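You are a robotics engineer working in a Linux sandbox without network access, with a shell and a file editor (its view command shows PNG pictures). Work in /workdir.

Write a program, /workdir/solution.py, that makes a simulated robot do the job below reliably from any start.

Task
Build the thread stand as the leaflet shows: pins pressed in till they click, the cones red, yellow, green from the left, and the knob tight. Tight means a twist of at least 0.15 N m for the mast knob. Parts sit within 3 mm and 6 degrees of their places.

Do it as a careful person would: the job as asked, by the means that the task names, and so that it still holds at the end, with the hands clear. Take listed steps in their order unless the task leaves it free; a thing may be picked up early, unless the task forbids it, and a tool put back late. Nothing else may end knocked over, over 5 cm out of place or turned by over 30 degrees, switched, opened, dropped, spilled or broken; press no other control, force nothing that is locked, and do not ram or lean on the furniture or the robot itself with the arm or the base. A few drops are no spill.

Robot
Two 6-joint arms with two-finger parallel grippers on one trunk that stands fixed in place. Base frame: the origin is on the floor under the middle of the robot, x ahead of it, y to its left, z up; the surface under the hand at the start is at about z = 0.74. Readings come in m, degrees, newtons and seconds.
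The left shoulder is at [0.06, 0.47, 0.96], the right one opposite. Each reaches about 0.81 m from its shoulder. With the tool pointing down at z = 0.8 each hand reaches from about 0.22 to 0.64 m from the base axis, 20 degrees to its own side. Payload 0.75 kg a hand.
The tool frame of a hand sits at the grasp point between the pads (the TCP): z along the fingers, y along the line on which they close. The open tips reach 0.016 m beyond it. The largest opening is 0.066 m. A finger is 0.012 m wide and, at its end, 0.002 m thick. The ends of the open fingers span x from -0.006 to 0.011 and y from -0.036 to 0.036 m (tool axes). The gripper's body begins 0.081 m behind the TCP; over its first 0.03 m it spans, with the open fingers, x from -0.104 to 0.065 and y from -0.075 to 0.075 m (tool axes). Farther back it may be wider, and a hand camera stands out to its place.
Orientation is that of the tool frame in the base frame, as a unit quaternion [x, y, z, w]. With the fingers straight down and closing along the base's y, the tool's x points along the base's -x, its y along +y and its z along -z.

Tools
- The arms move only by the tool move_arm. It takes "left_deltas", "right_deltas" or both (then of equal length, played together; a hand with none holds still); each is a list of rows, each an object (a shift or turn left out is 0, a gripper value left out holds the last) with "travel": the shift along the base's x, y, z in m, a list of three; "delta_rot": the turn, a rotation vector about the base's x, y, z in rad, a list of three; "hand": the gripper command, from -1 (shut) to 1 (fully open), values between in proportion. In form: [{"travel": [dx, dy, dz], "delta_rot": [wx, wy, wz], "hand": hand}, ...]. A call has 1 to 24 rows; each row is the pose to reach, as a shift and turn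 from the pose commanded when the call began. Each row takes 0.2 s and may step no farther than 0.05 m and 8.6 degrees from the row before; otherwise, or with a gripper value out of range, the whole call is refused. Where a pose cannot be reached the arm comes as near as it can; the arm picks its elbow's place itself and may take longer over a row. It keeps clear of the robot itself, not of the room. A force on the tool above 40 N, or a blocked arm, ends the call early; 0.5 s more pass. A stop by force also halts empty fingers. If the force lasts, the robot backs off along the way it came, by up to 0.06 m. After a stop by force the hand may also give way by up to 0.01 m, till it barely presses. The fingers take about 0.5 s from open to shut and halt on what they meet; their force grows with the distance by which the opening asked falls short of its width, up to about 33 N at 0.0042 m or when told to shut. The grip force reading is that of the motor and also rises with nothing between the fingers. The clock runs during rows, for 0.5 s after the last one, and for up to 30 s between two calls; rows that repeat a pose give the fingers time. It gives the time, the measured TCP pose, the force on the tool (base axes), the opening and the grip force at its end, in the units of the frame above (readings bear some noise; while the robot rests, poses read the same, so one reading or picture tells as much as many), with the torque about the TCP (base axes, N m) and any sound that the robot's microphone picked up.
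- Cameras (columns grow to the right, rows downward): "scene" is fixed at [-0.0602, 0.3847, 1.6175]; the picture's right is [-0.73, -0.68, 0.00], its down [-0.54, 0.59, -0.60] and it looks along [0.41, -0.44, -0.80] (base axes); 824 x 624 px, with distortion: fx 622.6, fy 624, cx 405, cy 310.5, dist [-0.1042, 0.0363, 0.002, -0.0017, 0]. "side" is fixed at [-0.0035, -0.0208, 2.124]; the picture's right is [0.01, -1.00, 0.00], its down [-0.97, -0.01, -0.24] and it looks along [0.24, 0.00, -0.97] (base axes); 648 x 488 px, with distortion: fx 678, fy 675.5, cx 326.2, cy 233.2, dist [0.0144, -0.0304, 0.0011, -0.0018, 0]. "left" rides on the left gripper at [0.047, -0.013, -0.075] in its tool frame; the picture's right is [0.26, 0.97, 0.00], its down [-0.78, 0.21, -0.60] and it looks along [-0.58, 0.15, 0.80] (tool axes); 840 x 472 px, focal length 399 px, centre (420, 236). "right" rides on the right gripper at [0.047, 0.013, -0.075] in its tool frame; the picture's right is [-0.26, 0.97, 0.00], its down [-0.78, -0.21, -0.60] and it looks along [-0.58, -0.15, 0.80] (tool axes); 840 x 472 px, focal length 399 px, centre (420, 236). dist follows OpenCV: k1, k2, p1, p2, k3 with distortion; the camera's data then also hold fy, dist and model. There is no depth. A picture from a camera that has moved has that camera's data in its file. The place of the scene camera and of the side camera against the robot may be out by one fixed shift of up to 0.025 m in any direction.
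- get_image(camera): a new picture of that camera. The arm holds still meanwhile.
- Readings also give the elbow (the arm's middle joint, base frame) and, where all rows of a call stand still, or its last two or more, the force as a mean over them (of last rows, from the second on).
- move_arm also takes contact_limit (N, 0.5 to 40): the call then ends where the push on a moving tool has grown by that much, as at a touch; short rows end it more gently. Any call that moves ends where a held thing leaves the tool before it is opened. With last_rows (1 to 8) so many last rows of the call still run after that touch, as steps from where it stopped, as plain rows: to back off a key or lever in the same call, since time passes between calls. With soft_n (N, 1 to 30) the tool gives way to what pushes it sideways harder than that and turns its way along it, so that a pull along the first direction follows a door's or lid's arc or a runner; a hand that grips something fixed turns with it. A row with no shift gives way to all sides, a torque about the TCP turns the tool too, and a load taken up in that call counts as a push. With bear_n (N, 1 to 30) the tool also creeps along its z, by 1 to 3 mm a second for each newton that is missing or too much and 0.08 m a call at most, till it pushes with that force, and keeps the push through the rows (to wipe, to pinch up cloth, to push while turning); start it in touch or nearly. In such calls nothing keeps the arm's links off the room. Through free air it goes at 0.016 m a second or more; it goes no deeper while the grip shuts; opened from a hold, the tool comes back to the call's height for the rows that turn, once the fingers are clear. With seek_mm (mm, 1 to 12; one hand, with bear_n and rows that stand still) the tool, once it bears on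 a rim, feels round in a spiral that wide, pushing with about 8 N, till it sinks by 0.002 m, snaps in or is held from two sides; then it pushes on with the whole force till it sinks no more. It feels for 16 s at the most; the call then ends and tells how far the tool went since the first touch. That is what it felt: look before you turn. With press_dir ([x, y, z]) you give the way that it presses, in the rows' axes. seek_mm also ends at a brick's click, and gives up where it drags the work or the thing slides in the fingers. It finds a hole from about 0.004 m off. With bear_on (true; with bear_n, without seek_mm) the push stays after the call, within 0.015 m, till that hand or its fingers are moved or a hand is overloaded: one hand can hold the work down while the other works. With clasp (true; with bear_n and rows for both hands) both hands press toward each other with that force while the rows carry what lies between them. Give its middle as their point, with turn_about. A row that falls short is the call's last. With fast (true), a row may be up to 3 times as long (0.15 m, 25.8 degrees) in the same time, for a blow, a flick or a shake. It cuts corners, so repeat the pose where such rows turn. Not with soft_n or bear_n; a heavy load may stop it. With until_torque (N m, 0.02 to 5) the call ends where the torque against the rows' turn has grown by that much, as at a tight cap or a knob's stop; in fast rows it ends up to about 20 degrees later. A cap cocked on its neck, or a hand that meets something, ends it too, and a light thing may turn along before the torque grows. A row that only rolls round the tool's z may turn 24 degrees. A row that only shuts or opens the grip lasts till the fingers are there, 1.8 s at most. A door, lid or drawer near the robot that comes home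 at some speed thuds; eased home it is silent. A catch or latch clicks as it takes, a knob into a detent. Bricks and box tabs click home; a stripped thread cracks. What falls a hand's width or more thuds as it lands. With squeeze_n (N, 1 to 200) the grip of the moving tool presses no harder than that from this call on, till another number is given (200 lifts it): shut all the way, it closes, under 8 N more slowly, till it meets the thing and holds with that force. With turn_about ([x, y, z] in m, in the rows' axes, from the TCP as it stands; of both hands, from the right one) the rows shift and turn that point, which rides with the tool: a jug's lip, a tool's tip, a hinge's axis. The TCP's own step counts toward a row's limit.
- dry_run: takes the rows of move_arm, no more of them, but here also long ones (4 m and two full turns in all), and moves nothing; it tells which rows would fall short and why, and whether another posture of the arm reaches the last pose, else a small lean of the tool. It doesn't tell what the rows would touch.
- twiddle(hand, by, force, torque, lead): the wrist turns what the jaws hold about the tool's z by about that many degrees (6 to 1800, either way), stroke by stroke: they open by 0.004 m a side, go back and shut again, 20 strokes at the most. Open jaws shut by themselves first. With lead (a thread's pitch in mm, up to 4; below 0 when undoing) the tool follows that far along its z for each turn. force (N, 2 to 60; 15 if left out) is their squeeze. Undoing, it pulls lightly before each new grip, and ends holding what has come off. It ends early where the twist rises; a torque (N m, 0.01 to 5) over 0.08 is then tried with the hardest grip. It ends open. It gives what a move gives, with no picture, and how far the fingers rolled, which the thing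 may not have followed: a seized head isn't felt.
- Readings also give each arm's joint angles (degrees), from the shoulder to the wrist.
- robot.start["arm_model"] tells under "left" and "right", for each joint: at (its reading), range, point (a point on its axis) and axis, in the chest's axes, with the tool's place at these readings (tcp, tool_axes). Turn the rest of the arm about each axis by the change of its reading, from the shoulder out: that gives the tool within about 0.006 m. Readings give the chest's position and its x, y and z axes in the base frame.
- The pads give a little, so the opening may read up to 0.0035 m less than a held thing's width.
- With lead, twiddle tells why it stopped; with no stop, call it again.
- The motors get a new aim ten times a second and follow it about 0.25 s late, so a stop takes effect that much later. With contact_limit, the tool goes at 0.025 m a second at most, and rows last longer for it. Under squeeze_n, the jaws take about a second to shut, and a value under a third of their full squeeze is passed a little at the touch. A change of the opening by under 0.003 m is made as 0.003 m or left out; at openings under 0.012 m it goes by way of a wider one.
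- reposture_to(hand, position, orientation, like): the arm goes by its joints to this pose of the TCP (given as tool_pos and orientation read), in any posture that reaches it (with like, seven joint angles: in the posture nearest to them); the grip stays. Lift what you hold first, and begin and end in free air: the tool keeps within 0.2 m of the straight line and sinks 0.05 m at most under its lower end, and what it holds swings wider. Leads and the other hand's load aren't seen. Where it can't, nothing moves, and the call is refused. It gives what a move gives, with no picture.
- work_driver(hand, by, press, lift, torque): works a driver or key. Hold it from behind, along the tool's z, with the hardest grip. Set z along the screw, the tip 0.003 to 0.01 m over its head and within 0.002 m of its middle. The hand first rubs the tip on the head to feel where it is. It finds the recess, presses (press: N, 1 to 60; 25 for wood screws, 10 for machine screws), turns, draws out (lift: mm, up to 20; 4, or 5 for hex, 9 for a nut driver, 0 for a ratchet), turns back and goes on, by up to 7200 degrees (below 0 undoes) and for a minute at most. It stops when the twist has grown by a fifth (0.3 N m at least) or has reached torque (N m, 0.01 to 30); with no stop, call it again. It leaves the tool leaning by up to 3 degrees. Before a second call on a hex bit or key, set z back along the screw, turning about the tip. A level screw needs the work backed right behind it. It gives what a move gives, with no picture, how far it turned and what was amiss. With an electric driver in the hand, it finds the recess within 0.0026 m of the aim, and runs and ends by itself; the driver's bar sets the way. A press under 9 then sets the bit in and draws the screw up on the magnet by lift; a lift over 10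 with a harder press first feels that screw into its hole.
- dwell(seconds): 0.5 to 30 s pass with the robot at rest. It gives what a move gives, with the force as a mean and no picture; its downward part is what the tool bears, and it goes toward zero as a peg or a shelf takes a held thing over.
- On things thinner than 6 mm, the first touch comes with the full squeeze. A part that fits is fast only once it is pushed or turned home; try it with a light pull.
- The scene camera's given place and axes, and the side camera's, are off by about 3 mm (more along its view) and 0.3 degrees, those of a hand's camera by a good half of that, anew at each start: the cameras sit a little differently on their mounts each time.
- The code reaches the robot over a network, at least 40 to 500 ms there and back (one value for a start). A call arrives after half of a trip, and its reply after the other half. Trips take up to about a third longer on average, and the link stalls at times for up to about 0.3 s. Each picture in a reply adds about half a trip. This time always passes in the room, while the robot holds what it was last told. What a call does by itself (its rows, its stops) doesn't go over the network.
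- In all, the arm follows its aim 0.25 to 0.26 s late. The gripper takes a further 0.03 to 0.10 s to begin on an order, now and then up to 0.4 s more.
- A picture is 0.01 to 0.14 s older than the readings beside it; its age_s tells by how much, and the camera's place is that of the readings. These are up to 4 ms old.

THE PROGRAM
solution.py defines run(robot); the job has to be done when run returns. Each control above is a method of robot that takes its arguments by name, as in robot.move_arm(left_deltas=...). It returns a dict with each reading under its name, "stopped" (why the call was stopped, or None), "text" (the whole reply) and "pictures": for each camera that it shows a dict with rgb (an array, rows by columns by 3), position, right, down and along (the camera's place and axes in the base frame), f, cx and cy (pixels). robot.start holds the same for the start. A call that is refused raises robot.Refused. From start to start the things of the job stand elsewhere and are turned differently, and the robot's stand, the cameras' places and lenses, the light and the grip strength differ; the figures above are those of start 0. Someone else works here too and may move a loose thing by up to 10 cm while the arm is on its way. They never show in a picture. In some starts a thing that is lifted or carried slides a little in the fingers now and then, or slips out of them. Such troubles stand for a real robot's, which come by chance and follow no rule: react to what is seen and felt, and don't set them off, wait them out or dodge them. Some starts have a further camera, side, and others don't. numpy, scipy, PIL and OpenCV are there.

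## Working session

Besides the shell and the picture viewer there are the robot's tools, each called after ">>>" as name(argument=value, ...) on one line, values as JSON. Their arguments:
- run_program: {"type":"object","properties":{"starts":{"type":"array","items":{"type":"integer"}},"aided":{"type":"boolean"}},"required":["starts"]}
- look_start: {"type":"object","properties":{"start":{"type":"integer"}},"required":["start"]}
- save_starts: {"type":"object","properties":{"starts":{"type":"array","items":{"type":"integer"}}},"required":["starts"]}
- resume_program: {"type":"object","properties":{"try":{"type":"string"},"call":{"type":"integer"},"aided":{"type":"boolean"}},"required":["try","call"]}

Start 0 reads:
time_s: 0.0
left_tool_pos: [0.3511, 0.0181, 0.9613]
left_orientation: [0.003, 1.0, 0.007, -0.005]
left_wrist_force: [-0.3, -0.1, -0.1]
left_wrist_torque: [-0.03, 0.05, 0.01]
left_width: 0.066
left_gripper_force: 0.0
left_joint angles: [57.2, 40.9, 0.0, 46.6, 0.1, 93.6, 56.9]
left_elbow: [0.1909, 0.2671, 1.1478]
right_tool_pos: [0.3287, -0.3087, 1.0769]
right_orientation: [-0.002, 1.0, -0.003, -0.007]
right_wrist_force: [0.0, -1.3, -1.2]
right_wrist_torque: [0.04, -0.04, -0.01]
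right_width: 0.066
right_gripper_force: 0.0
right_joint angles: [30.9, -8.1, 0.0, 96.0, 0.1, 93.0, 30.7]
right_elbow: [0.0741, -0.4618, 1.2651]
chest position: [0.0001, 0.0001, 0.9601]
chest axes: [[1.0, 0.0, 0.0], [0.0, 1.0, 0.0], [0.0, 0.0, 1.0]]
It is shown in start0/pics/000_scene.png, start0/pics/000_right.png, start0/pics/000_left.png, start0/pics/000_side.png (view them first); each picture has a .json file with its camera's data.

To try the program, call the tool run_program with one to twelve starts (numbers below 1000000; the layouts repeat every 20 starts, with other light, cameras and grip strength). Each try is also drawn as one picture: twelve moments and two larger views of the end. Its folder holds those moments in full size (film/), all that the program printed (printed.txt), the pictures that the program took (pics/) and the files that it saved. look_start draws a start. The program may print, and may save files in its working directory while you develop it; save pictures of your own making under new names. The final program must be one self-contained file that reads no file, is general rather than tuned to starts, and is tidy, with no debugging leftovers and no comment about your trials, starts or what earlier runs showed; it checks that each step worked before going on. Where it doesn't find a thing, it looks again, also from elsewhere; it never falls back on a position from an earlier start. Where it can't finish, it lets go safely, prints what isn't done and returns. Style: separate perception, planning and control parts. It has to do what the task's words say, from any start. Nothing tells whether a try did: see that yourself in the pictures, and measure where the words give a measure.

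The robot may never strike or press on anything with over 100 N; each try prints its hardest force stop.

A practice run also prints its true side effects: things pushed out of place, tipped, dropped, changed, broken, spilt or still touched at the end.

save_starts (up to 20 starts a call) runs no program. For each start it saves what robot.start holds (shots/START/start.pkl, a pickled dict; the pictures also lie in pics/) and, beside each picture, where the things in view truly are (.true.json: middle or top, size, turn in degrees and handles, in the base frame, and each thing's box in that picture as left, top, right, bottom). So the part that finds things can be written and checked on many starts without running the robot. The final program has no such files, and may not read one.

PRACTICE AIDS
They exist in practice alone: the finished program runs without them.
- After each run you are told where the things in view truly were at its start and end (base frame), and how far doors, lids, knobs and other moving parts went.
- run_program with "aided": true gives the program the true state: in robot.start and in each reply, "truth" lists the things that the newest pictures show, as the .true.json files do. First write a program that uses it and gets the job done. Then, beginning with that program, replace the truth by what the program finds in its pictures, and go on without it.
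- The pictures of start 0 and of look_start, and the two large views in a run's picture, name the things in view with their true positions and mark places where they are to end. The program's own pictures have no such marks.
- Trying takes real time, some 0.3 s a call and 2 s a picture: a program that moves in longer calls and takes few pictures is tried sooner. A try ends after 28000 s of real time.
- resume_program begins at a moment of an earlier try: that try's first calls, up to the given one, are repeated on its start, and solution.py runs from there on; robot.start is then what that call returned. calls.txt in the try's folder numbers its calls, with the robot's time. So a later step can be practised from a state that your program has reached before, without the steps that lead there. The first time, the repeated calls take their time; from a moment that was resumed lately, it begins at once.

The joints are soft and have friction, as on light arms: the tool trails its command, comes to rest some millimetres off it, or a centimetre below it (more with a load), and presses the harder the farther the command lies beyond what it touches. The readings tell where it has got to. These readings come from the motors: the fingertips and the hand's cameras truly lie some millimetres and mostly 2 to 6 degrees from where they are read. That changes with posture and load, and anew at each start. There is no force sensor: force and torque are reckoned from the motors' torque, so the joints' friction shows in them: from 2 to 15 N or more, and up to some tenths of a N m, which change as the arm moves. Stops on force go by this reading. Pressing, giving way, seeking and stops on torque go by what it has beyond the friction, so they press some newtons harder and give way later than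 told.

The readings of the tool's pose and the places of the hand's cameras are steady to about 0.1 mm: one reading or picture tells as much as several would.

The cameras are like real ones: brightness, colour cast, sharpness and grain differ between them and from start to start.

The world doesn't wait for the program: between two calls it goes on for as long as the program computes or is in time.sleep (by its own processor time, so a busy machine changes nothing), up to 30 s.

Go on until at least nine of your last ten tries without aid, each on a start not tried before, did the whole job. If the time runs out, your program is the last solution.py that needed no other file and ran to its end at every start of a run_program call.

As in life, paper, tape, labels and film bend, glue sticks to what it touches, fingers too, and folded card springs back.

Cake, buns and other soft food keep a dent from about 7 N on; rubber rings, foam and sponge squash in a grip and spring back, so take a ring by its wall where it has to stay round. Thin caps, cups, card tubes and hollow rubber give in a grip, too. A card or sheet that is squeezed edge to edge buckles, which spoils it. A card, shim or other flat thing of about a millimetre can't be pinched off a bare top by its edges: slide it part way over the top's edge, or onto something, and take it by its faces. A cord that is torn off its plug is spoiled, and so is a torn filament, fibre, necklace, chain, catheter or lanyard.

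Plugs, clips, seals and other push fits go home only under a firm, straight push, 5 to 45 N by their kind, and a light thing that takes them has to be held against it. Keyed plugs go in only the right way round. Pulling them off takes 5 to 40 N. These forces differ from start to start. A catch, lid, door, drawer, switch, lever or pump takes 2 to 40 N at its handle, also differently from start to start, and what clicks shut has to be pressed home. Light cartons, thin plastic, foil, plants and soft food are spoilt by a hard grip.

```bash
cd /workdir; ls -laR . | head -50; for f in start0/pics/*.json; do echo $f; cat $f; echo; done; nproc; free -g; python3 -c "import cv2, numpy, scipy; print(cv2.__version__, numpy.__version__, scipy.__version__)"
```

```text
.:
total 16
drwxr-xr-x  4 agent agent 4096 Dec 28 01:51 .
drwxr-xr-x 22 root  root  4096 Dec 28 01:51 ..
drwxr-xr-x  2 agent agent 4096 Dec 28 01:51 pics
drwxr-xr-x  3 agent agent 4096 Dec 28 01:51 start0

./pics:
total 8
drwxr-xr-x 2 agent agent 4096 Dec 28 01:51 .
drwxr-xr-x 4 agent agent 4096 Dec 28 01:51 ..

./start0:
total 12
drwxr-xr-x 3 agent agent 4096 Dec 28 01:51 .
drwxr-xr-x 4 agent agent 4096 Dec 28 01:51 ..
drwxr-xr-x 2 agent agent 4096 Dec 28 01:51 pics

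./start0/pics:
total 2308
drwxr-xr-x 2 agent agent   4096 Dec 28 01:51 .
drwxr-xr-x 3 agent agent   4096 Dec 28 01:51 ..
-rw-r--r-- 1 agent agent    197 Jan  1  1970 000_left.json
-rw-r--r-- 1 agent agent 503045 Jan  1  1970 000_left.png
-rw-r--r-- 1 agent agent    201 Jan  1  1970 000_right.json
-rw-r--r-- 1 agent agent 574522 Jan  1  1970 000_right.png
-rw-r--r-- 1 agent agent    277 Jan  1  1970 000_scene.json
-rw-r--r-- 1 agent agent 792213 Jan  1  1970 000_scene.png
-rw-r--r-- 1 agent agent    275 Jan  1  1970 000_side.json
-rw-r--r-- 1 agent agent 460914 Jan  1  1970 000_side.png
start0/pics/000_left.json
{"position": [0.3048, 0.0051, 1.0365], "right": [-0.2491, 0.9683, 0.0161], "down": [0.7825, 0.1914, 0.5925], "along": [0.5707, 0.1602, -0.8054], "f": 399.1, "cx": 420.0, "cy": 236.0, "age_s": 0.03}
start0/pics/000_right.json
{"position": [0.2825, -0.2956, 1.1529], "right": [0.2551, 0.9669, -0.0093], "down": [0.7826, -0.2009, 0.5893], "along": [0.5679, -0.1576, -0.8079], "f": 399.1, "cx": 420.0, "cy": 236.0, "age_s": 0.041}
start0/pics/000_scene.json
{"position": [-0.0602, 0.3847, 1.6175], "right": [-0.733, -0.6803, 0.0], "down": [-0.5443, 0.5864, -0.5999], "along": [0.4081, -0.4397, -0.8001], "f": 622.6, "cx": 405.0, "cy": 310.5, "fy": 624.0, "dist": [-0.1042, 0.0363, 0.002, -0.0017, 0], "model": "radial", "age_s": 0.054}
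start0/pics/000_side.json
{"position": [-0.0035, -0.0208, 2.124], "right": [0.0099, -1.0, 0.0], "down": [-0.9706, -0.0096, -0.2405], "along": [0.2405, 0.0024, -0.9707], "f": 678.0, "cx": 326.2, "cy": 233.2, "fy": 675.5, "dist": [0.0144, -0.0304, 0.0011, -0.0018, 0], "model": "radial", "age_s": 0.105}
2
               total        used        free      shared  buff/cache   available
Mem:               3           0           3           0           0           3
Swap:              0           0           0
4.12.0 2.3.5 1.16.1
```

View /workdir/start0/pics/000_scene.png

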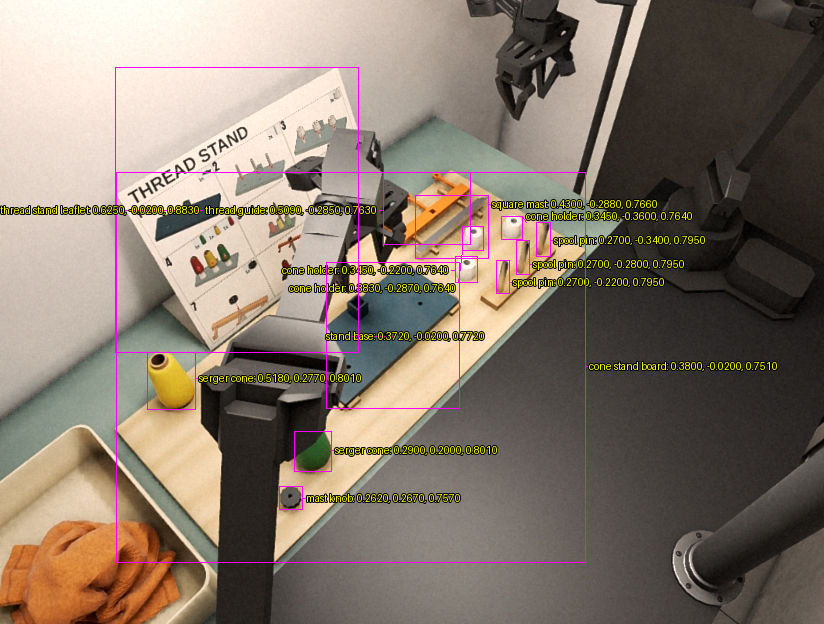

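View /workdir/start0/pics/000_right.png

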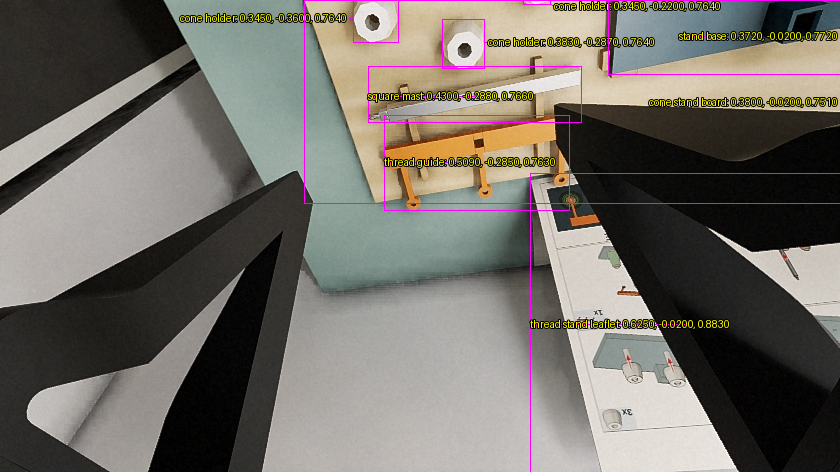

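View /workdir/start0/pics/000_left.png

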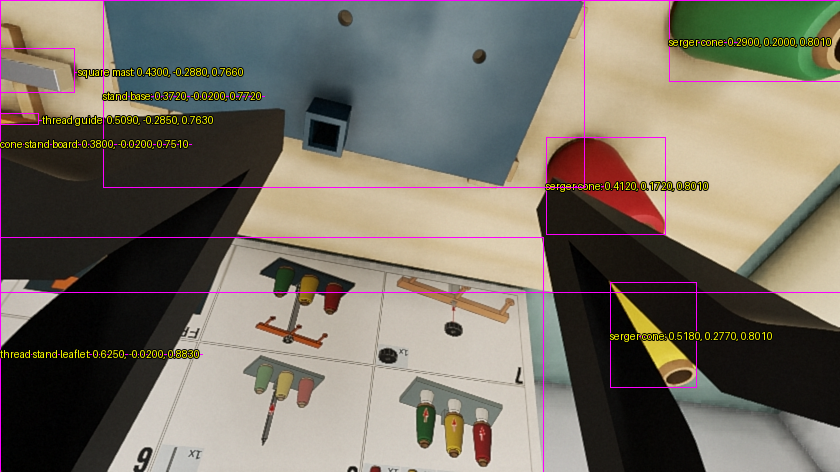

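View /workdir/start0/pics/000_side.png

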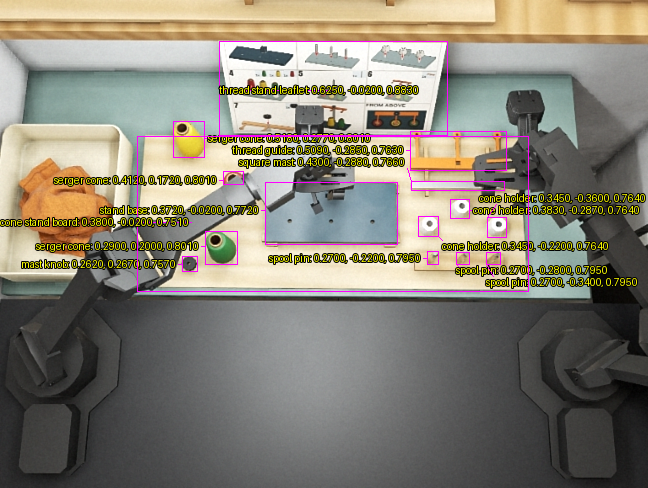

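>>> save_starts(starts=[0,1,2,3,4,5,6,7,8,9,10,11,12,13,14,15,16,17,18,19])

```text
shots/0: start.pkl, pics/000_scene.true.json, pics/000_right.true.json, pics/000_left.true.json, pics/000_side.true.json
shots/1: start.pkl, pics/000_scene.true.json, pics/000_right.true.json, pics/000_left.true.json, pics/000_side.true.json
shots/2: start.pkl, pics/000_scene.true.json, pics/000_right.true.json, pics/000_left.true.json, pics/000_side.true.json
shots/3: start.pkl, pics/000_scene.true.json, pics/000_right.true.json, pics/000_left.true.json, pics/000_side.true.json
shots/4: start.pkl, pics/000_scene.true.json, pics/000_right.true.json, pics/000_left.true.json, pics/000_side.true.json
shots/5: start.pkl, pics/000_scene.true.json, pics/000_right.true.json, pics/000_left.true.json, pics/000_side.true.json
shots/6: start.pkl, pics/000_scene.true.json, pics/000_right.true.json, pics/000_left.true.json, pics/000_side.true.json
shots/7: start.pkl, pics/000_scene.true.json, pics/000_right.true.json, pics/000_left.true.json, pics/000_side.true.json
shots/8: start.pkl, pics/000_scene.true.json, pics/000_right.true.json, pics/000_left.true.json, pics/000_side.true.json
shots/9: start.pkl, pics/000_scene.true.json, pics/000_right.true.json, pics/000_left.true.json, pics/000_side.true.json
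shots/10: start.pkl, pics/000_scene.true.json, pics/000_right.true.json, pics/000_left.true.json, pics/000_side.true.json
shots/11: start.pkl, pics/000_scene.true.json, pics/000_right.true.json, pics/000_left.true.json, pics/000_side.true.json
shots/12: start.pkl, pics/000_scene.true.json, pics/000_right.true.json, pics/000_left.true.json, pics/000_side.true.json
shots/13: start.pkl, pics/000_scene.true.json, pics/000_right.true.json, pics/000_left.true.json, pics/000_side.true.json
shots/14: start.pkl, pics/000_scene.true.json, pics/000_right.true.json, pics/000_left.true.json, pics/000_side.true.json
shots/15: start.pkl, pics/000_scene.true.json, pics/000_right.true.json, pics/000_left.true.json, pics/000_side.true.json
shots/16: start.pkl, pics/000_scene.true.json, pics/000_right.true.json, pics/000_left.true.json, pics/000_side.true.json
shots/17: start.pkl, pics/000_scene.true.json, pics/000_right.true.json, pics/000_left.true.json, pics/000_side.true.json
shots/18: start.pkl, pics/000_scene.true.json, pics/000_right.true.json, pics/000_left.true.json, pics/000_side.true.json
shots/19: start.pkl, pics/000_scene.true.json, pics/000_right.true.json, pics/000_left.true.json, pics/000_side.true.json
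```

```bash
cd /workdir; ls shots/0 shots/0/pics; cat shots/0/pics/000_side.true.json; echo; python3 -c "
import pickle
s=pickle.load(open('shots/0/start.pkl','rb'))
for k,v in s.items():
    if k=='pictures':
        for c,p in v.items(): print(c,{kk:(vv if kk!='rgb' else vv.shape) for kk,vv in p.items()})
    else: print(k,':',v)
"; pip list 2>/dev/null
```

```text
shots/0:
pics
start.pkl

shots/0/pics:
000_left.json
000_left.png
000_left.true.json
000_right.json
000_right.png
000_right.true.json
000_scene.json
000_scene.png
000_scene.true.json
000_side.json
000_side.png
000_side.true.json
{"time_s": 0.0, "things": [{"name": "cone holder", "centre": [0.345, -0.22, 0.764], "size": [0.039, 0.039, 0.03], "yaw": -90.0, "tilt": 0, "foot_top_z": [0.749, 0.779], "box": [418, 216, 438, 236]}, {"name": "serger cone", "centre": [0.412, 0.172, 0.801], "size": [0.056, 0.056, 0.105], "yaw": -51.0, "tilt": 0, "foot_top_z": [0.749, 0.854], "box": [223, 171, 243, 184]}, {"name": "cone holder", "centre": [0.383, -0.287, 0.764], "size": [0.039, 0.039, 0.03], "yaw": 86.0, "tilt": 0, "foot_top_z": [0.749, 0.779], "box": [450, 199, 469, 218]}, {"name": "serger cone", "centre": [0.518, 0.277, 0.801], "size": [0.056, 0.056, 0.105], "yaw": 43.0, "tilt": 0, "foot_top_z": [0.749, 0.854], "box": [173, 121, 204, 157]}, {"name": "cone holder", "centre": [0.345, -0.36, 0.764], "size": [0.039, 0.039, 0.03], "yaw": -90.0, "tilt": 0, "foot_top_z": [0.749, 0.779], "box": [487, 217, 506, 237]}, {"name": "serger cone", "centre": [0.29, 0.2, 0.801], "size": [0.056, 0.056, 0.105], "yaw": -90.0, "tilt": 0, "foot_top_z": [0.749, 0.854], "box": [205, 231, 237, 264]}, {"name": "square mast", "centre": [0.43, -0.288, 0.766], "size": [0.014, 0.014, 0.206], "yaw": 2.0, "tilt": 90, "foot_top_z": [0.759, 0.773],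 "box": [411, 181, 504, 190]}, {"name": "thread guide", "centre": [0.509, -0.285, 0.763], "size": [0.2, 0.082, 0.009], "yaw": 90.0, "tilt": 0, "foot_top_z": [0.759, 0.768], "box": [410, 131, 506, 170]}, {"name": "spool pin", "centre": [0.27, -0.22, 0.795], "size": [0.012, 0.012, 0.087], "yaw": -90.0, "tilt": 0, "foot_top_z": [0.752, 0.839], "box": [427, 251, 438, 264]}, {"name": "spool pin", "centre": [0.27, -0.28, 0.795], "size": [0.012, 0.012, 0.087], "yaw": -90.0, "tilt": 0, "foot_top_z": [0.752, 0.839], "box": [456, 252, 469, 264]}, {"name": "spool pin", "centre": [0.27, -0.34, 0.795], "size": [0.012, 0.012, 0.087], "yaw": -90.0, "tilt": 0, "foot_top_z": [0.752, 0.839], "box": [486, 252, 500, 264]}, {"name": "mast knob", "centre": [0.262, 0.267, 0.757], "size": [0.03, 0.03, 0.016], "yaw": 21.0, "tilt": 0, "foot_top_z": [0.749, 0.765], "box": [182, 256, 197, 271]}, {"name": "stand base", "centre": [0.372, -0.02, 0.772], "size": [0.27, 0.128, 0.046], "yaw": -90.0, "tilt": 0, "foot_top_z": [0.749, 0.795], "box": [265, 182, 397, 244]}, {"name": "cone stand board", "centre": [0.38, -0.02, 0.751], "size": [0.8, 0.33, 0.023], "yaw": -90.0, "tilt": 0, "foot_top_z": [0.74, 0.763], "box": [137, 136, 528, 291]}, {"name": "thread stand leaflet", "centre": [0.625, -0.02, 0.883], "size": [0.42, 0.145, 0.287], "yaw": -90.0, "tilt": 0, "foot_top_z": [0.74, 1.027], "box": [219, 41, 447, 135]}]}
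stopped : None
text : time_s: 0.0
left_tool_pos: [0.3511, 0.0181, 0.9613]
left_orientation: [0.003, 1.0, 0.007, -0.005]
left_wrist_force: [-0.3, -0.1, -0.1]
left_wrist_torque: [-0.03, 0.05, 0.01]
left_width: 0.066
left_gripper_force: 0.0
left_joint angles: [57.2, 40.9, 0.0, 46.6, 0.1, 93.6, 56.9]
left_elbow: [0.1909, 0.2671, 1.1478]
right_tool_pos: [0.3287, -0.3087, 1.0769]
right_orientation: [-0.002, 1.0, -0.003, -0.007]
right_wrist_force: [0.0, -1.3, -1.2]
right_wrist_torque: [0.04, -0.04, -0.01]
right_width: 0.066
right_gripper_force: 0.0
right_joint angles: [30.9, -8.1, 0.0, 96.0, 0.1, 93.0, 30.7]
right_elbow: [0.0741, -0.4618, 1.2651]
chest position: [0.0001, 0.0001, 0.9601]
chest axes: [[1.0, 0.0, 0.0], [0.0, 1.0, 0.0], [0.0, 0.0, 1.0]]
time_s : 0.0
left_tool_pos : [0.3511, 0.0181, 0.9613]
left_orientation : [0.003, 1.0, 0.007, -0.005]
left_wrist_force : [-0.3, -0.1, -0.1]
left_wrist_torque : [-0.03, 0.05, 0.01]
left_width : 0.066
left_gripper_force : 0.0
left_joint angles : [57.2, 40.9, 0.0, 46.6, 0.1, 93.6, 56.9]
left_elbow : [0.1909, 0.2671, 1.1478]
right_tool_pos : [0.3287, -0.3087, 1.0769]
right_orientation : [-0.002, 1.0, -0.003, -0.007]
right_wrist_force : [0.0, -1.3, -1.2]
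right_wrist_torque : [0.04, -0.04, -0.01]
right_width : 0.066
right_gripper_force : 0.0
right_joint angles : [30.9, -8.1, 0.0, 96.0, 0.1, 93.0, 30.7]
right_elbow : [0.0741, -0.4618, 1.2651]
chest position : [0.0001, 0.0001, 0.9601]
chest axes : [[1.0, 0.0, 0.0], [0.0, 1.0, 0.0], [0.0, 0.0, 1.0]]
scene {'position': array([-0.0602,  0.3847,  1.6175]), 'right': array([-0.733 , -0.6803,  0.    ]), 'down': array([-0.5443,  0.5864, -0.5999]), 'along': array([ 0.4081, -0.4397, -0.8001]), 'f': 622.6, 'cx': 405.0, 'cy': 310.5, 'fy': 624.0, 'dist': array([-0.1042,  0.0363,  0.002 , -0.0017,  0.    ]), 'model': 'radial', 'age_s': 0.054, 'rgb': (624, 824, 3)}
right {'position': array([ 0.2825, -0.2956,  1.1529]), 'right': array([ 0.2551,  0.9669, -0.0093]), 'down': array([ 0.7826, -0.2009,  0.5893]), 'along': array([ 0.5679, -0.1576, -0.8079]), 'f': 399.1, 'cx': 420.0, 'cy': 236.0, 'age_s': 0.041, 'rgb': (472, 840, 3)}
left {'position': array([0.3048, 0.0051, 1.0365]), 'right': array([-0.2491,  0.9683,  0.0161]), 'down': array([0.7825, 0.1914, 0.5925]), 'along': array([ 0.5707,  0.1602, -0.8054]), 'f': 399.1, 'cx': 420.0, 'cy': 236.0, 'age_s': 0.03, 'rgb': (472, 840, 3)}
side {'position': array([-0.0035, -0.0208,  2.124 ]), 'right': array([ 0.0099, -1.    ,  0.    ]), 'down': array([-0.9706, -0.0096, -0.2405]), 'along': array([ 0.2405,  0.0024, -0.9707]), 'f': 678.0, 'cx': 326.2, 'cy': 233.2, 'fy': 675.5, 'dist': array([ 0.0144, -0.0304,  0.0011, -0.0018,  0.    ]), 'model': 'radial', 'age_s': 0.105, 'rgb': (488, 648, 3)}
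arm_model : {'left': {'at': [57.18, 40.91, 0.0, 46.55, 0.12, 93.62, 56.85], 'range': [[-175.0, 175.0], [-104.0, 70.0], [0.0, 0.0], [2.0, 178.0], [-175.0, 175.0], [-105.0, 126.0], [-175.0, 175.0]], 'point': [[0.06, 0.47, -0.0481], [0.06, 0.47, 0.0], [0.06, 0.47, 0.0], [0.1909, 0.2671, 0.1877], [0.2992, 0.0992, 0.1966], [0.3533, 0.0152, 0.201], [0.3521, 0.0168, 0.0963]], 'axis': [[0.0, 0.0, -1.0], [0.8404, 0.542, 0.0], [0.0, 0.0, 0.0], [0.8404, 0.542, 0.0], [-0.5415, 0.8395, -0.0443], [0.8404, 0.5419, -0.0021], [0.012, -0.0148, 0.9998]], 'slides': [False, False, False, False, False, False, False], 'tcp': [0.351, 0.0182, 0.0013], 'tool_axes': [[-0.9999, 0.005, 0.0113], [0.0052, 0.9999, 0.0147], [-0.0112, 0.0148, -0.9998]]}, 'right': {'at': [30.91, -8.13, 0.0, 95.97, 0.12, 93.03, 30.7], 'range': [[-175.0, 175.0], [-104.0, 70.0], [0.0, 0.0], [2.0, 178.0], [-175.0, 175.0], [-105.0, 126.0], [-175.0, 175.0]], 'point': [[0.06, -0.47, -0.048], [0.06, -0.47, 0.0], [0.06, -0.47, 0.0], [0.0742, -0.4615, 0.3054], [0.2456, -0.3589, 0.3129], [0.3314, -0.3075, 0.3167], [0.3299, -0.3082, 0.212]], 'axis': [[0.0, 0.0, 1.0], [-0.5137, 0.858, 0.0], [0.0, 0.0, 0.0], [-0.5137, 0.858, 0.0], [0.8574, 0.5133, 0.0377], [-0.5137, 0.8579, 0.0021], [-0.0142, -0.006, -0.9999]], 'slides': [False, False, False, False, False, False, False], 'tcp': [0.3286, -0.3087, 0.117], 'tool_axes': [[-0.9999, -0.0029, 0.0134], [-0.003, 1.0, -0.006], [-0.0134, -0.006, -0.9999]]}}
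```

```bash
cd /workdir; cat > /tmp/a.py <<'E'
import json,glob,pickle
for s in range(20):
    st=pickle.load(open(f'shots/{s}/start.pkl','rb'))
    th={}
    for f in glob.glob(f'shots/{s}/pics/*.true.json'):
        for t in json.load(open(f))['things']:
            th[(t['name'],tuple(t['centre']))]=t
    print('---',s,list(st['pictures']),st['left_tool_pos'],st['right_tool_pos'],st['chest position'], st['arm_model']['left']['point'][1], st['arm_model']['right']['point'][1])
    if s<8:
      for k in sorted(th): 
        t=th[k]; print('  ',t['name'],t['centre'],t['size'],t['yaw'],t['tilt'],t['foot_top_z'], {a:b for a,b in t.items() if a not in('name','centre','size','yaw','tilt','foot_top_z','box')})
E
python3 /tmp/a.py
```

```text
--- 0 ['scene', 'right', 'left', 'side'] [0.3511, 0.0181, 0.9613] [0.3287, -0.3087, 1.0769] [0.0001, 0.0001, 0.9601] [0.06, 0.47, 0.0] [0.06, -0.47, 0.0]
   cone holder [0.345, -0.36, 0.764] [0.039, 0.039, 0.03] -90.0 0 [0.749, 0.779] {}
   cone holder [0.345, -0.22, 0.764] [0.039, 0.039, 0.03] -90.0 0 [0.749, 0.779] {}
   cone holder [0.383, -0.287, 0.764] [0.039, 0.039, 0.03] 86.0 0 [0.749, 0.779] {}
   cone stand board [0.38, -0.02, 0.751] [0.8, 0.33, 0.023] -90.0 0 [0.74, 0.763] {}
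   mast knob [0.262, 0.267, 0.757] [0.03, 0.03, 0.016] 21.0 0 [0.749, 0.765] {}
   serger cone [0.29, 0.2, 0.801] [0.056, 0.056, 0.105] -90.0 0 [0.749, 0.854] {}
   serger cone [0.412, 0.172, 0.801] [0.056, 0.056, 0.105] -51.0 0 [0.749, 0.854] {}
   serger cone [0.518, 0.277, 0.801] [0.056, 0.056, 0.105] 43.0 0 [0.749, 0.854] {}
   spool pin [0.27, -0.34, 0.795] [0.012, 0.012, 0.087] -90.0 0 [0.752, 0.839] {}
   spool pin [0.27, -0.28, 0.795] [0.012, 0.012, 0.087] -90.0 0 [0.752, 0.839] {}
   spool pin [0.27, -0.22, 0.795] [0.012, 0.012, 0.087] -90.0 0 [0.752, 0.839] {}
   square mast [0.43, -0.288, 0.766] [0.014, 0.014, 0.206] 2.0 90 [0.759, 0.773] {}
   stand base [0.372, -0.02, 0.772] [0.27, 0.128, 0.046] -90.0 0 [0.749, 0.795] {}
   thread guide [0.509, -0.285, 0.763] [0.2, 0.082, 0.009] 90.0 0 [0.759, 0.768] {}
   thread stand leaflet [0.625, -0.02, 0.883] [0.42, 0.145, 0.287] -90.0 0 [0.74, 1.027] {}
--- 1 ['scene', 'right', 'left', 'side'] [0.3359, 0.1076, 1.0033] [0.3148, -0.1599, 1.0792] [0.0001, -0.0002, 0.9599] [0.06, 0.47, 0.0] [0.06, -0.47, 0.0]
   cone holder [0.345, -0.31, 0.764] [0.039, 0.039, 0.03] -90.0 0 [0.749, 0.779] {}
   cone holder [0.345, -0.24, 0.764] [0.039, 0.039, 0.03] -90.0 0 [0.749, 0.779] {}
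   cone holder [0.383, -0.179, 0.764] [0.039, 0.039, 0.03] 46.0 0 [0.749, 0.779] {}
   cone stand board [0.38, 0.03, 0.751] [0.8, 0.33, 0.023] -90.0 0 [0.74, 0.763] {}
   mast knob [0.343, 0.333, 0.757] [0.03, 0.03, 0.016] 59.0 0 [0.749, 0.765] {}
   serger cone [0.264, 0.259, 0.801] [0.056, 0.056, 0.105] -84.0 0 [0.749, 0.854] {}
   serger cone [0.377, 0.23, 0.801] [0.056, 0.056, 0.105] 69.0 0 [0.749, 0.854] {}
   serger cone [0.42, 0.357, 0.801] [0.056, 0.056, 0.105] -14.0 0 [0.749, 0.854] {}
   spool pin [0.27, -0.29, 0.795] [0.012, 0.012, 0.087] -90.0 0 [0.752, 0.839] {}
   spool pin [0.27, -0.23, 0.795] [0.012, 0.012, 0.087] -90.0 0 [0.752, 0.839] {}
   spool pin [0.27, -0.17, 0.795] [0.012, 0.012, 0.087] -90.0 0 [0.752, 0.839] {}
   square mast [0.43, -0.238, 0.766] [0.014, 0.014, 0.206] 0.0 90 [0.759, 0.773] {}
   stand base [0.372, 0.03, 0.772] [0.27, 0.128, 0.046] -90.0 0 [0.749, 0.795] {}
   thread guide [0.509, -0.235, 0.763] [0.2, 0.082, 0.009] 90.0 0 [0.759, 0.768] {}
   thread stand leaflet [0.625, 0.03, 0.883] [0.42, 0.145, 0.287] -90.0 0 [0.74, 1.027] {}
--- 2 ['scene', 'right', 'left', 'side'] [0.365, 0.2019, 0.9873] [0.3245, -0.1388, 1.0613] [0.0001, -0.0, 0.96] [0.06, 0.47, 0.0] [0.06, -0.47, 0.0]
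   cone holder [0.303, -0.29, 0.764] [0.039, 0.039, 0.03] 126.0 0 [0.749, 0.779] {}
   cone holder [0.382, -0.091, 0.764] [0.039, 0.039, 0.03] 100.0 0 [0.749, 0.779] {}
   cone holder [0.416, -0.18, 0.764] [0.039, 0.039, 0.03] -155.0 0 [0.749, 0.779] {}
   cone stand board [0.43, 0.08, 0.751] [0.8, 0.33, 0.023] -90.0 0 [0.74, 0.763] {}
   mast knob [0.396, 0.372, 0.757] [0.03, 0.03, 0.016] 105.0 0 [0.749, 0.765] {}
   serger cone [0.34, 0.3, 0.801] [0.056, 0.056, 0.105] -90.0 0 [0.749, 0.854] {}
   serger cone [0.468, 0.26, 0.801] [0.056, 0.056, 0.105] 82.0 0 [0.749, 0.854] {}
   serger cone [0.485, 0.384, 0.801] [0.056, 0.056, 0.105] 158.0 0 [0.749, 0.854] {}
   spool pin [0.32, -0.24, 0.795] [0.012, 0.012, 0.087] -90.0 0 [0.752, 0.839] {}
   spool pin [0.32, -0.18, 0.795] [0.012, 0.012, 0.087] -90.0 0 [0.752, 0.839] {}
   spool pin [0.32, -0.12, 0.795] [0.012, 0.012, 0.087] -90.0 0 [0.752, 0.839] {}
   square mast [0.48, -0.188, 0.766] [0.014, 0.014, 0.206] 1.0 90 [0.759, 0.773] {}
   stand base [0.422, 0.08, 0.772] [0.27, 0.128, 0.046] -90.0 0 [0.749, 0.795] {}
   thread guide [0.559, -0.185, 0.763] [0.2, 0.082, 0.009] 90.0 0 [0.759, 0.768] {}
   thread stand leaflet [0.675, 0.08, 0.883] [0.42, 0.145, 0.287] -90.0 0 [0.74, 1.027] {}
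--- 3 ['scene', 'right', 'left', 'side'] [0.2709, 0.1006, 1.0681] [0.3458, -0.2336, 1.0108] [0.0001, -0.0001, 0.96] [0.06, 0.47, 0.0] [0.06, -0.47, 0.0]
   cone holder [0.341, -0.337, 0.764] [0.039, 0.039, 0.03] 165.0 0 [0.749, 0.779] {}
   cone holder [0.345, -0.17, 0.764] [0.039, 0.039, 0.03] -90.0 0 [0.749, 0.779] {}
   cone holder [0.36, -0.229, 0.764] [0.039, 0.039, 0.03] -54.0 0 [0.749, 0.779] {}
   cone stand board [0.38, 0.03, 0.751] [0.8, 0.33, 0.023] -90.0 0 [0.74, 0.763] {}
   mast knob [0.305, 0.327, 0.757] [0.03, 0.03, 0.016] 95.0 0 [0.749, 0.765] {}
   serger cone [0.29, 0.25, 0.801] [0.056, 0.056, 0.105] -90.0 0 [0.749, 0.854] {}
   serger cone [0.397, 0.246, 0.801] [0.056, 0.056, 0.105] 19.0 0 [0.749, 0.854] {}
   serger cone [0.45, 0.33, 0.801] [0.056, 0.056, 0.105] 109.0 0 [0.749, 0.854] {}
   spool pin [0.27, -0.29, 0.795] [0.012, 0.012, 0.087] -90.0 0 [0.752, 0.839] {}
   spool pin [0.27, -0.23, 0.795] [0.012, 0.012, 0.087] -90.0 0 [0.752, 0.839] {}
   spool pin [0.27, -0.17, 0.795] [0.012, 0.012, 0.087] -90.0 0 [0.752, 0.839] {}
   square mast [0.43, -0.238, 0.766] [0.014, 0.014, 0.206] 0.0 90 [0.759, 0.773] {}
   stand base [0.372, 0.03, 0.772] [0.27, 0.128, 0.046] -90.0 0 [0.749, 0.795] {}
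   thread guide [0.509, -0.235, 0.763] [0.2, 0.082, 0.009] 90.0 0 [0.759, 0.768] {}
   thread stand leaflet [0.625, 0.032, 0.883] [0.42, 0.145, 0.287] -90.0 0 [0.74, 1.027] {}
--- 4 ['scene', 'right', 'left', 'side'] [0.3335, 0.1144, 1.0464] [0.3374, -0.1009, 1.0427] [-0.0, 0.0001, 0.9601] [0.06, 0.47, 0.0] [0.06, -0.47, 0.0]
   cone holder [0.317, -0.068, 0.764] [0.039, 0.039, 0.03] 83.0 0 [0.749, 0.779] {}
   cone holder [0.374, -0.28, 0.764] [0.039, 0.039, 0.03] 124.0 0 [0.749, 0.779] {}
   cone holder [0.395, -0.19, 0.764] [0.039, 0.039, 0.03] -90.0 0 [0.749, 0.779] {}
   cone stand board [0.43, 0.08, 0.751] [0.8, 0.33, 0.023] -90.0 0 [0.74, 0.763] {}
   mast knob [0.33, 0.39, 0.757] [0.03, 0.03, 0.016] -90.0 0 [0.749, 0.765] {}
   serger cone [0.34, 0.3, 0.801] [0.056, 0.056, 0.105] -90.0 0 [0.749, 0.854] {}
   serger cone [0.437, 0.358, 0.801] [0.056, 0.056, 0.105] -32.0 0 [0.749, 0.854] {}
   serger cone [0.544, 0.388, 0.801] [0.056, 0.056, 0.105] 28.0 0 [0.749, 0.854] {}
   spool pin [0.32, -0.24, 0.795] [0.012, 0.012, 0.087] -90.0 0 [0.752, 0.839] {}
   spool pin [0.32, -0.18, 0.795] [0.012, 0.012, 0.087] -90.0 0 [0.752, 0.839] {}
   spool pin [0.32, -0.12, 0.795] [0.012, 0.012, 0.087] -90.0 0 [0.752, 0.839] {}
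   square mast [0.48, -0.188, 0.766] [0.014, 0.014, 0.206] -2.0 90 [0.759, 0.773] {}
   stand base [0.422, 0.08, 0.772] [0.27, 0.128, 0.046] -90.0 0 [0.749, 0.795] {}
   thread guide [0.559, -0.185, 0.763] [0.2, 0.082, 0.009] 90.0 0 [0.759, 0.768] {}
   thread stand leaflet [0.675, 0.08, 0.883] [0.42, 0.145, 0.287] -90.0 0 [0.74, 1.027] {}
--- 5 ['scene', 'right', 'left', 'side'] [0.2782, 0.0772, 1.0708] [0.3407, -0.2419, 1.0761] [0.0, 0.0001, 0.9601] [0.06, 0.47, 0.0] [0.06, -0.47, 0.0]
   cone holder [0.341, -0.147, 0.764] [0.039, 0.039, 0.03] 38.0 0 [0.749, 0.779] {}
   cone holder [0.345, -0.31, 0.764] [0.039, 0.039, 0.03] -90.0 0 [0.749, 0.779] {}
   cone holder [0.387, -0.254, 0.764] [0.039, 0.039, 0.03] -177.0 0 [0.749, 0.779] {}
   cone stand board [0.38, 0.03, 0.751] [0.8, 0.33, 0.023] -90.0 0 [0.74, 0.763] {}
   mast knob [0.352, 0.328, 0.757] [0.03, 0.03, 0.016] 153.0 0 [0.749, 0.765] {}
   serger cone [0.266, 0.223, 0.801] [0.056, 0.056, 0.105] 42.0 0 [0.749, 0.854] {}
   serger cone [0.381, 0.229, 0.801] [0.056, 0.056, 0.105] -113.0 0 [0.749, 0.854] {}
   serger cone [0.484, 0.272, 0.801] [0.056, 0.056, 0.105] -139.0 0 [0.749, 0.854] {}
   spool pin [0.27, -0.29, 0.795] [0.012, 0.012, 0.087] -90.0 0 [0.752, 0.839] {}
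   spool pin [0.27, -0.23, 0.795] [0.012, 0.012, 0.087] -90.0 0 [0.752, 0.839] {}
   spool pin [0.27, -0.17, 0.795] [0.012, 0.012, 0.087] -90.0 0 [0.752, 0.839] {}
   square mast [0.43, -0.238, 0.766] [0.014, 0.014, 0.206] 4.0 90 [0.759, 0.773] {}
   stand base [0.372, 0.03, 0.772] [0.27, 0.128, 0.046] -90.0 0 [0.749, 0.795] {}
   thread guide [0.509, -0.235, 0.763] [0.2, 0.082, 0.009] 90.0 0 [0.759, 0.768] {}
   thread stand leaflet [0.625, 0.03, 0.883] [0.42, 0.145, 0.287] -90.0 0 [0.74, 1.027] {}
--- 6 ['scene', 'right', 'left', 'side'] [0.3232, 0.1416, 1.0388] [0.3234, -0.1415, 1.0572] [-0.0001, -0.0001, 0.96] [0.06, 0.47, 0.0] [0.06, -0.47, 0.0]
   cone holder [0.356, -0.29, 0.764] [0.039, 0.039, 0.03] 113.0 0 [0.749, 0.779] {}
   cone holder [0.422, -0.105, 0.764] [0.039, 0.039, 0.03] 93.0 0 [0.749, 0.779] {}
   cone holder [0.429, -0.186, 0.764] [0.039, 0.039, 0.03] 99.0 0 [0.749, 0.779] {}
   cone stand board [0.43, 0.08, 0.751] [0.8, 0.33, 0.023] -90.0 0 [0.74, 0.763] {}
   mast knob [0.33, 0.39, 0.757] [0.03, 0.03, 0.016] -90.0 0 [0.749, 0.765] {}
   serger cone [0.391, 0.281, 0.801] [0.056, 0.056, 0.105] 88.0 0 [0.749, 0.854] {}
   serger cone [0.418, 0.356, 0.801] [0.056, 0.056, 0.105] 77.0 0 [0.749, 0.854] {}
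   serger cone [0.582, 0.382, 0.801] [0.056, 0.056, 0.105] 145.0 0 [0.749, 0.854] {}
   spool pin [0.32, -0.24, 0.795] [0.012, 0.012, 0.087] -90.0 0 [0.752, 0.839] {}
   spool pin [0.32, -0.18, 0.795] [0.012, 0.012, 0.087] -90.0 0 [0.752, 0.839] {}
   spool pin [0.32, -0.12, 0.795] [0.012, 0.012, 0.087] -90.0 0 [0.752, 0.839] {}
   square mast [0.48, -0.188, 0.766] [0.014, 0.014, 0.206] -2.0 90 [0.759, 0.773] {}
   stand base [0.422, 0.08, 0.772] [0.27, 0.128, 0.046] -90.0 0 [0.749, 0.795] {}
   thread guide [0.559, -0.185, 0.763] [0.2, 0.082, 0.009] 90.0 0 [0.759, 0.768] {}
   thread stand leaflet [0.675, 0.08, 0.883] [0.42, 0.145, 0.287] -90.0 0 [0.74, 1.027] {}
--- 7 ['scene', 'right', 'left', 'side'] [0.2761, 0.0844, 1.0646] [0.3165, -0.157, 1.0727] [-0.0002, -0.0, 0.96] [0.06, 0.47, 0.0] [0.06, -0.47, 0.0]
   cone holder [0.321, -0.329, 0.764] [0.039, 0.039, 0.03] -141.0 0 [0.749, 0.779] {}
   cone holder [0.348, -0.144, 0.764] [0.039, 0.039, 0.03] -78.0 0 [0.749, 0.779] {}
   cone holder [0.38, -0.232, 0.764] [0.039, 0.039, 0.03] 9.0 0 [0.749, 0.779] {}
   cone stand board [0.38, 0.03, 0.751] [0.8, 0.33, 0.023] -90.0 0 [0.74, 0.763] {}
   mast knob [0.346, 0.311, 0.757] [0.03, 0.03, 0.016] -54.0 0 [0.749, 0.765] {}
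   serger cone [0.321, 0.238, 0.801] [0.056, 0.056, 0.105] -105.0 0 [0.749, 0.854] {}
   serger cone [0.428, 0.256, 0.801] [0.056, 0.056, 0.105] 88.0 0 [0.749, 0.854] {}
   serger cone [0.501, 0.287, 0.801] [0.056, 0.056, 0.105] 89.0 0 [0.749, 0.854] {}
   spool pin [0.27, -0.29, 0.795] [0.012, 0.012, 0.087] -90.0 0 [0.752, 0.839] {}
   spool pin [0.27, -0.23, 0.795] [0.012, 0.012, 0.087] -90.0 0 [0.752, 0.839] {}
   spool pin [0.27, -0.17, 0.795] [0.012, 0.012, 0.087] -90.0 0 [0.752, 0.839] {}
   square mast [0.43, -0.238, 0.766] [0.014, 0.014, 0.206] 3.0 90 [0.759, 0.773] {}
   stand base [0.372, 0.03, 0.772] [0.27, 0.128, 0.046] -90.0 0 [0.749, 0.795] {}
   thread guide [0.509, -0.235, 0.763] [0.2, 0.082, 0.009] 90.0 0 [0.759, 0.768] {}
   thread stand leaflet [0.627, 0.041, 0.883] [0.42, 0.145, 0.287] -90.0 0 [0.74, 1.027] {}
--- 8 ['scene', 'right', 'left', 'side'] [0.346, 0.0637, 0.9628] [0.3438, -0.2369, 1.0277] [0.0001, -0.0, 0.9598] [0.06, 0.47, 0.0] [0.06, -0.47, 0.0]
--- 9 ['scene', 'right', 'left', 'side'] [0.3264, 0.1342, 1.0465] [0.2737, -0.0921, 1.0656] [0.0001, 0.0001, 0.9599] [0.06, 0.47, 0.0] [0.06, -0.47, 0.0]
--- 10 ['scene', 'right', 'left', 'side'] [0.3407, 0.0906, 0.9936] [0.3576, -0.2142, 1.0447] [-0.0, 0.0, 0.9601] [0.06, 0.47, 0.0] [0.06, -0.47, 0.0]
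--- 11 ['scene', 'right', 'left', 'side'] [0.3317, 0.1205, 1.0277] [0.315, -0.1592, 1.0447] [-0.0001, -0.0002, 0.96] [0.06, 0.47, 0.0] [0.06, -0.47, 0.0]
--- 12 ['scene', 'right', 'left', 'side'] [0.3418, 0.085, 1.0098] [0.3565, -0.2167, 1.0077] [0.0001, 0.0002, 0.9599] [0.06, 0.47, 0.0] [0.06, -0.47, 0.0]
--- 13 ['scene', 'right', 'left', 'side'] [0.3476, 0.0553, 0.9623] [0.4134, -0.3235, 1.0558] [-0.0, -0.0001, 0.9599] [0.06, 0.47, 0.0] [0.06, -0.47, 0.0]
--- 14 ['scene', 'right', 'left', 'side'] [0.2759, 0.0854, 1.0719] [0.3326, -0.116, 0.9913] [0.0002, -0.0, 0.9598] [0.06, 0.47, 0.0] [0.06, -0.47, 0.0]
--- 15 ['scene', 'right', 'left', 'side'] [0.2655, 0.114, 1.0737] [0.3656, -0.2014, 1.0389] [-0.0001, -0.0001, 0.96] [0.06, 0.47, 0.0] [0.06, -0.47, 0.0]
--- 16 ['scene', 'right', 'left', 'side'] [0.3377, 0.1006, 1.0115] [0.3557, -0.2177, 1.0131] [0.0001, 0.0001, 0.9602] [0.06, 0.47, 0.0] [0.06, -0.47, 0.0]
--- 17 ['scene', 'right', 'left', 'side'] [0.3459, 0.0648, 1.0034] [0.3404, -0.2424, 1.0933] [0.0001, -0.0001, 0.9601] [0.06, 0.47, 0.0] [0.06, -0.47, 0.0]
--- 18 ['scene', 'right', 'left', 'side'] [0.3135, 0.1629, 1.0441] [0.2719, -0.0952, 1.0598] [-0.0001, 0.0001, 0.96] [0.06, 0.47, 0.0] [0.06, -0.47, 0.0]
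--- 19 ['scene', 'right', 'left', 'side'] [0.3478, 0.0569, 1.0227] [0.3655, -0.3069, 1.0301] [-0.0, 0.0001, 0.9598] [0.06, 0.47, 0.0] [0.06, -0.47, 0.0]
```

```bash
cd /workdir; cat > /tmp/b.py <<'E'
import pickle,cv2,numpy as np
for cam in ['scene','side']:
  for g in range(2):
    ims=[]
    for s in range(g*10,g*10+10):
        st=pickle.load(open(f'shots/{s}/start.pkl','rb'))
        p=st['pictures'].get(cam)
        im=np.zeros((400,528,3),np.uint8) if p is None else cv2.resize(p['rgb'][:,:,::-1],(528,400),interpolation=cv2.INTER_AREA)
        cv2.putText(im,str(s),(5,25),0,1,(0,0,255),2)
        ims.append(im)
    ims+= [np.zeros_like(ims[0])]*2
    cv2.imwrite(f'/tmp/{cam}{g}.png',np.vstack([np.hstack(ims[i:i+3]) for i in range(0,12,3)]))
E
python3 /tmp/b.py
```

```text
(no output)
```

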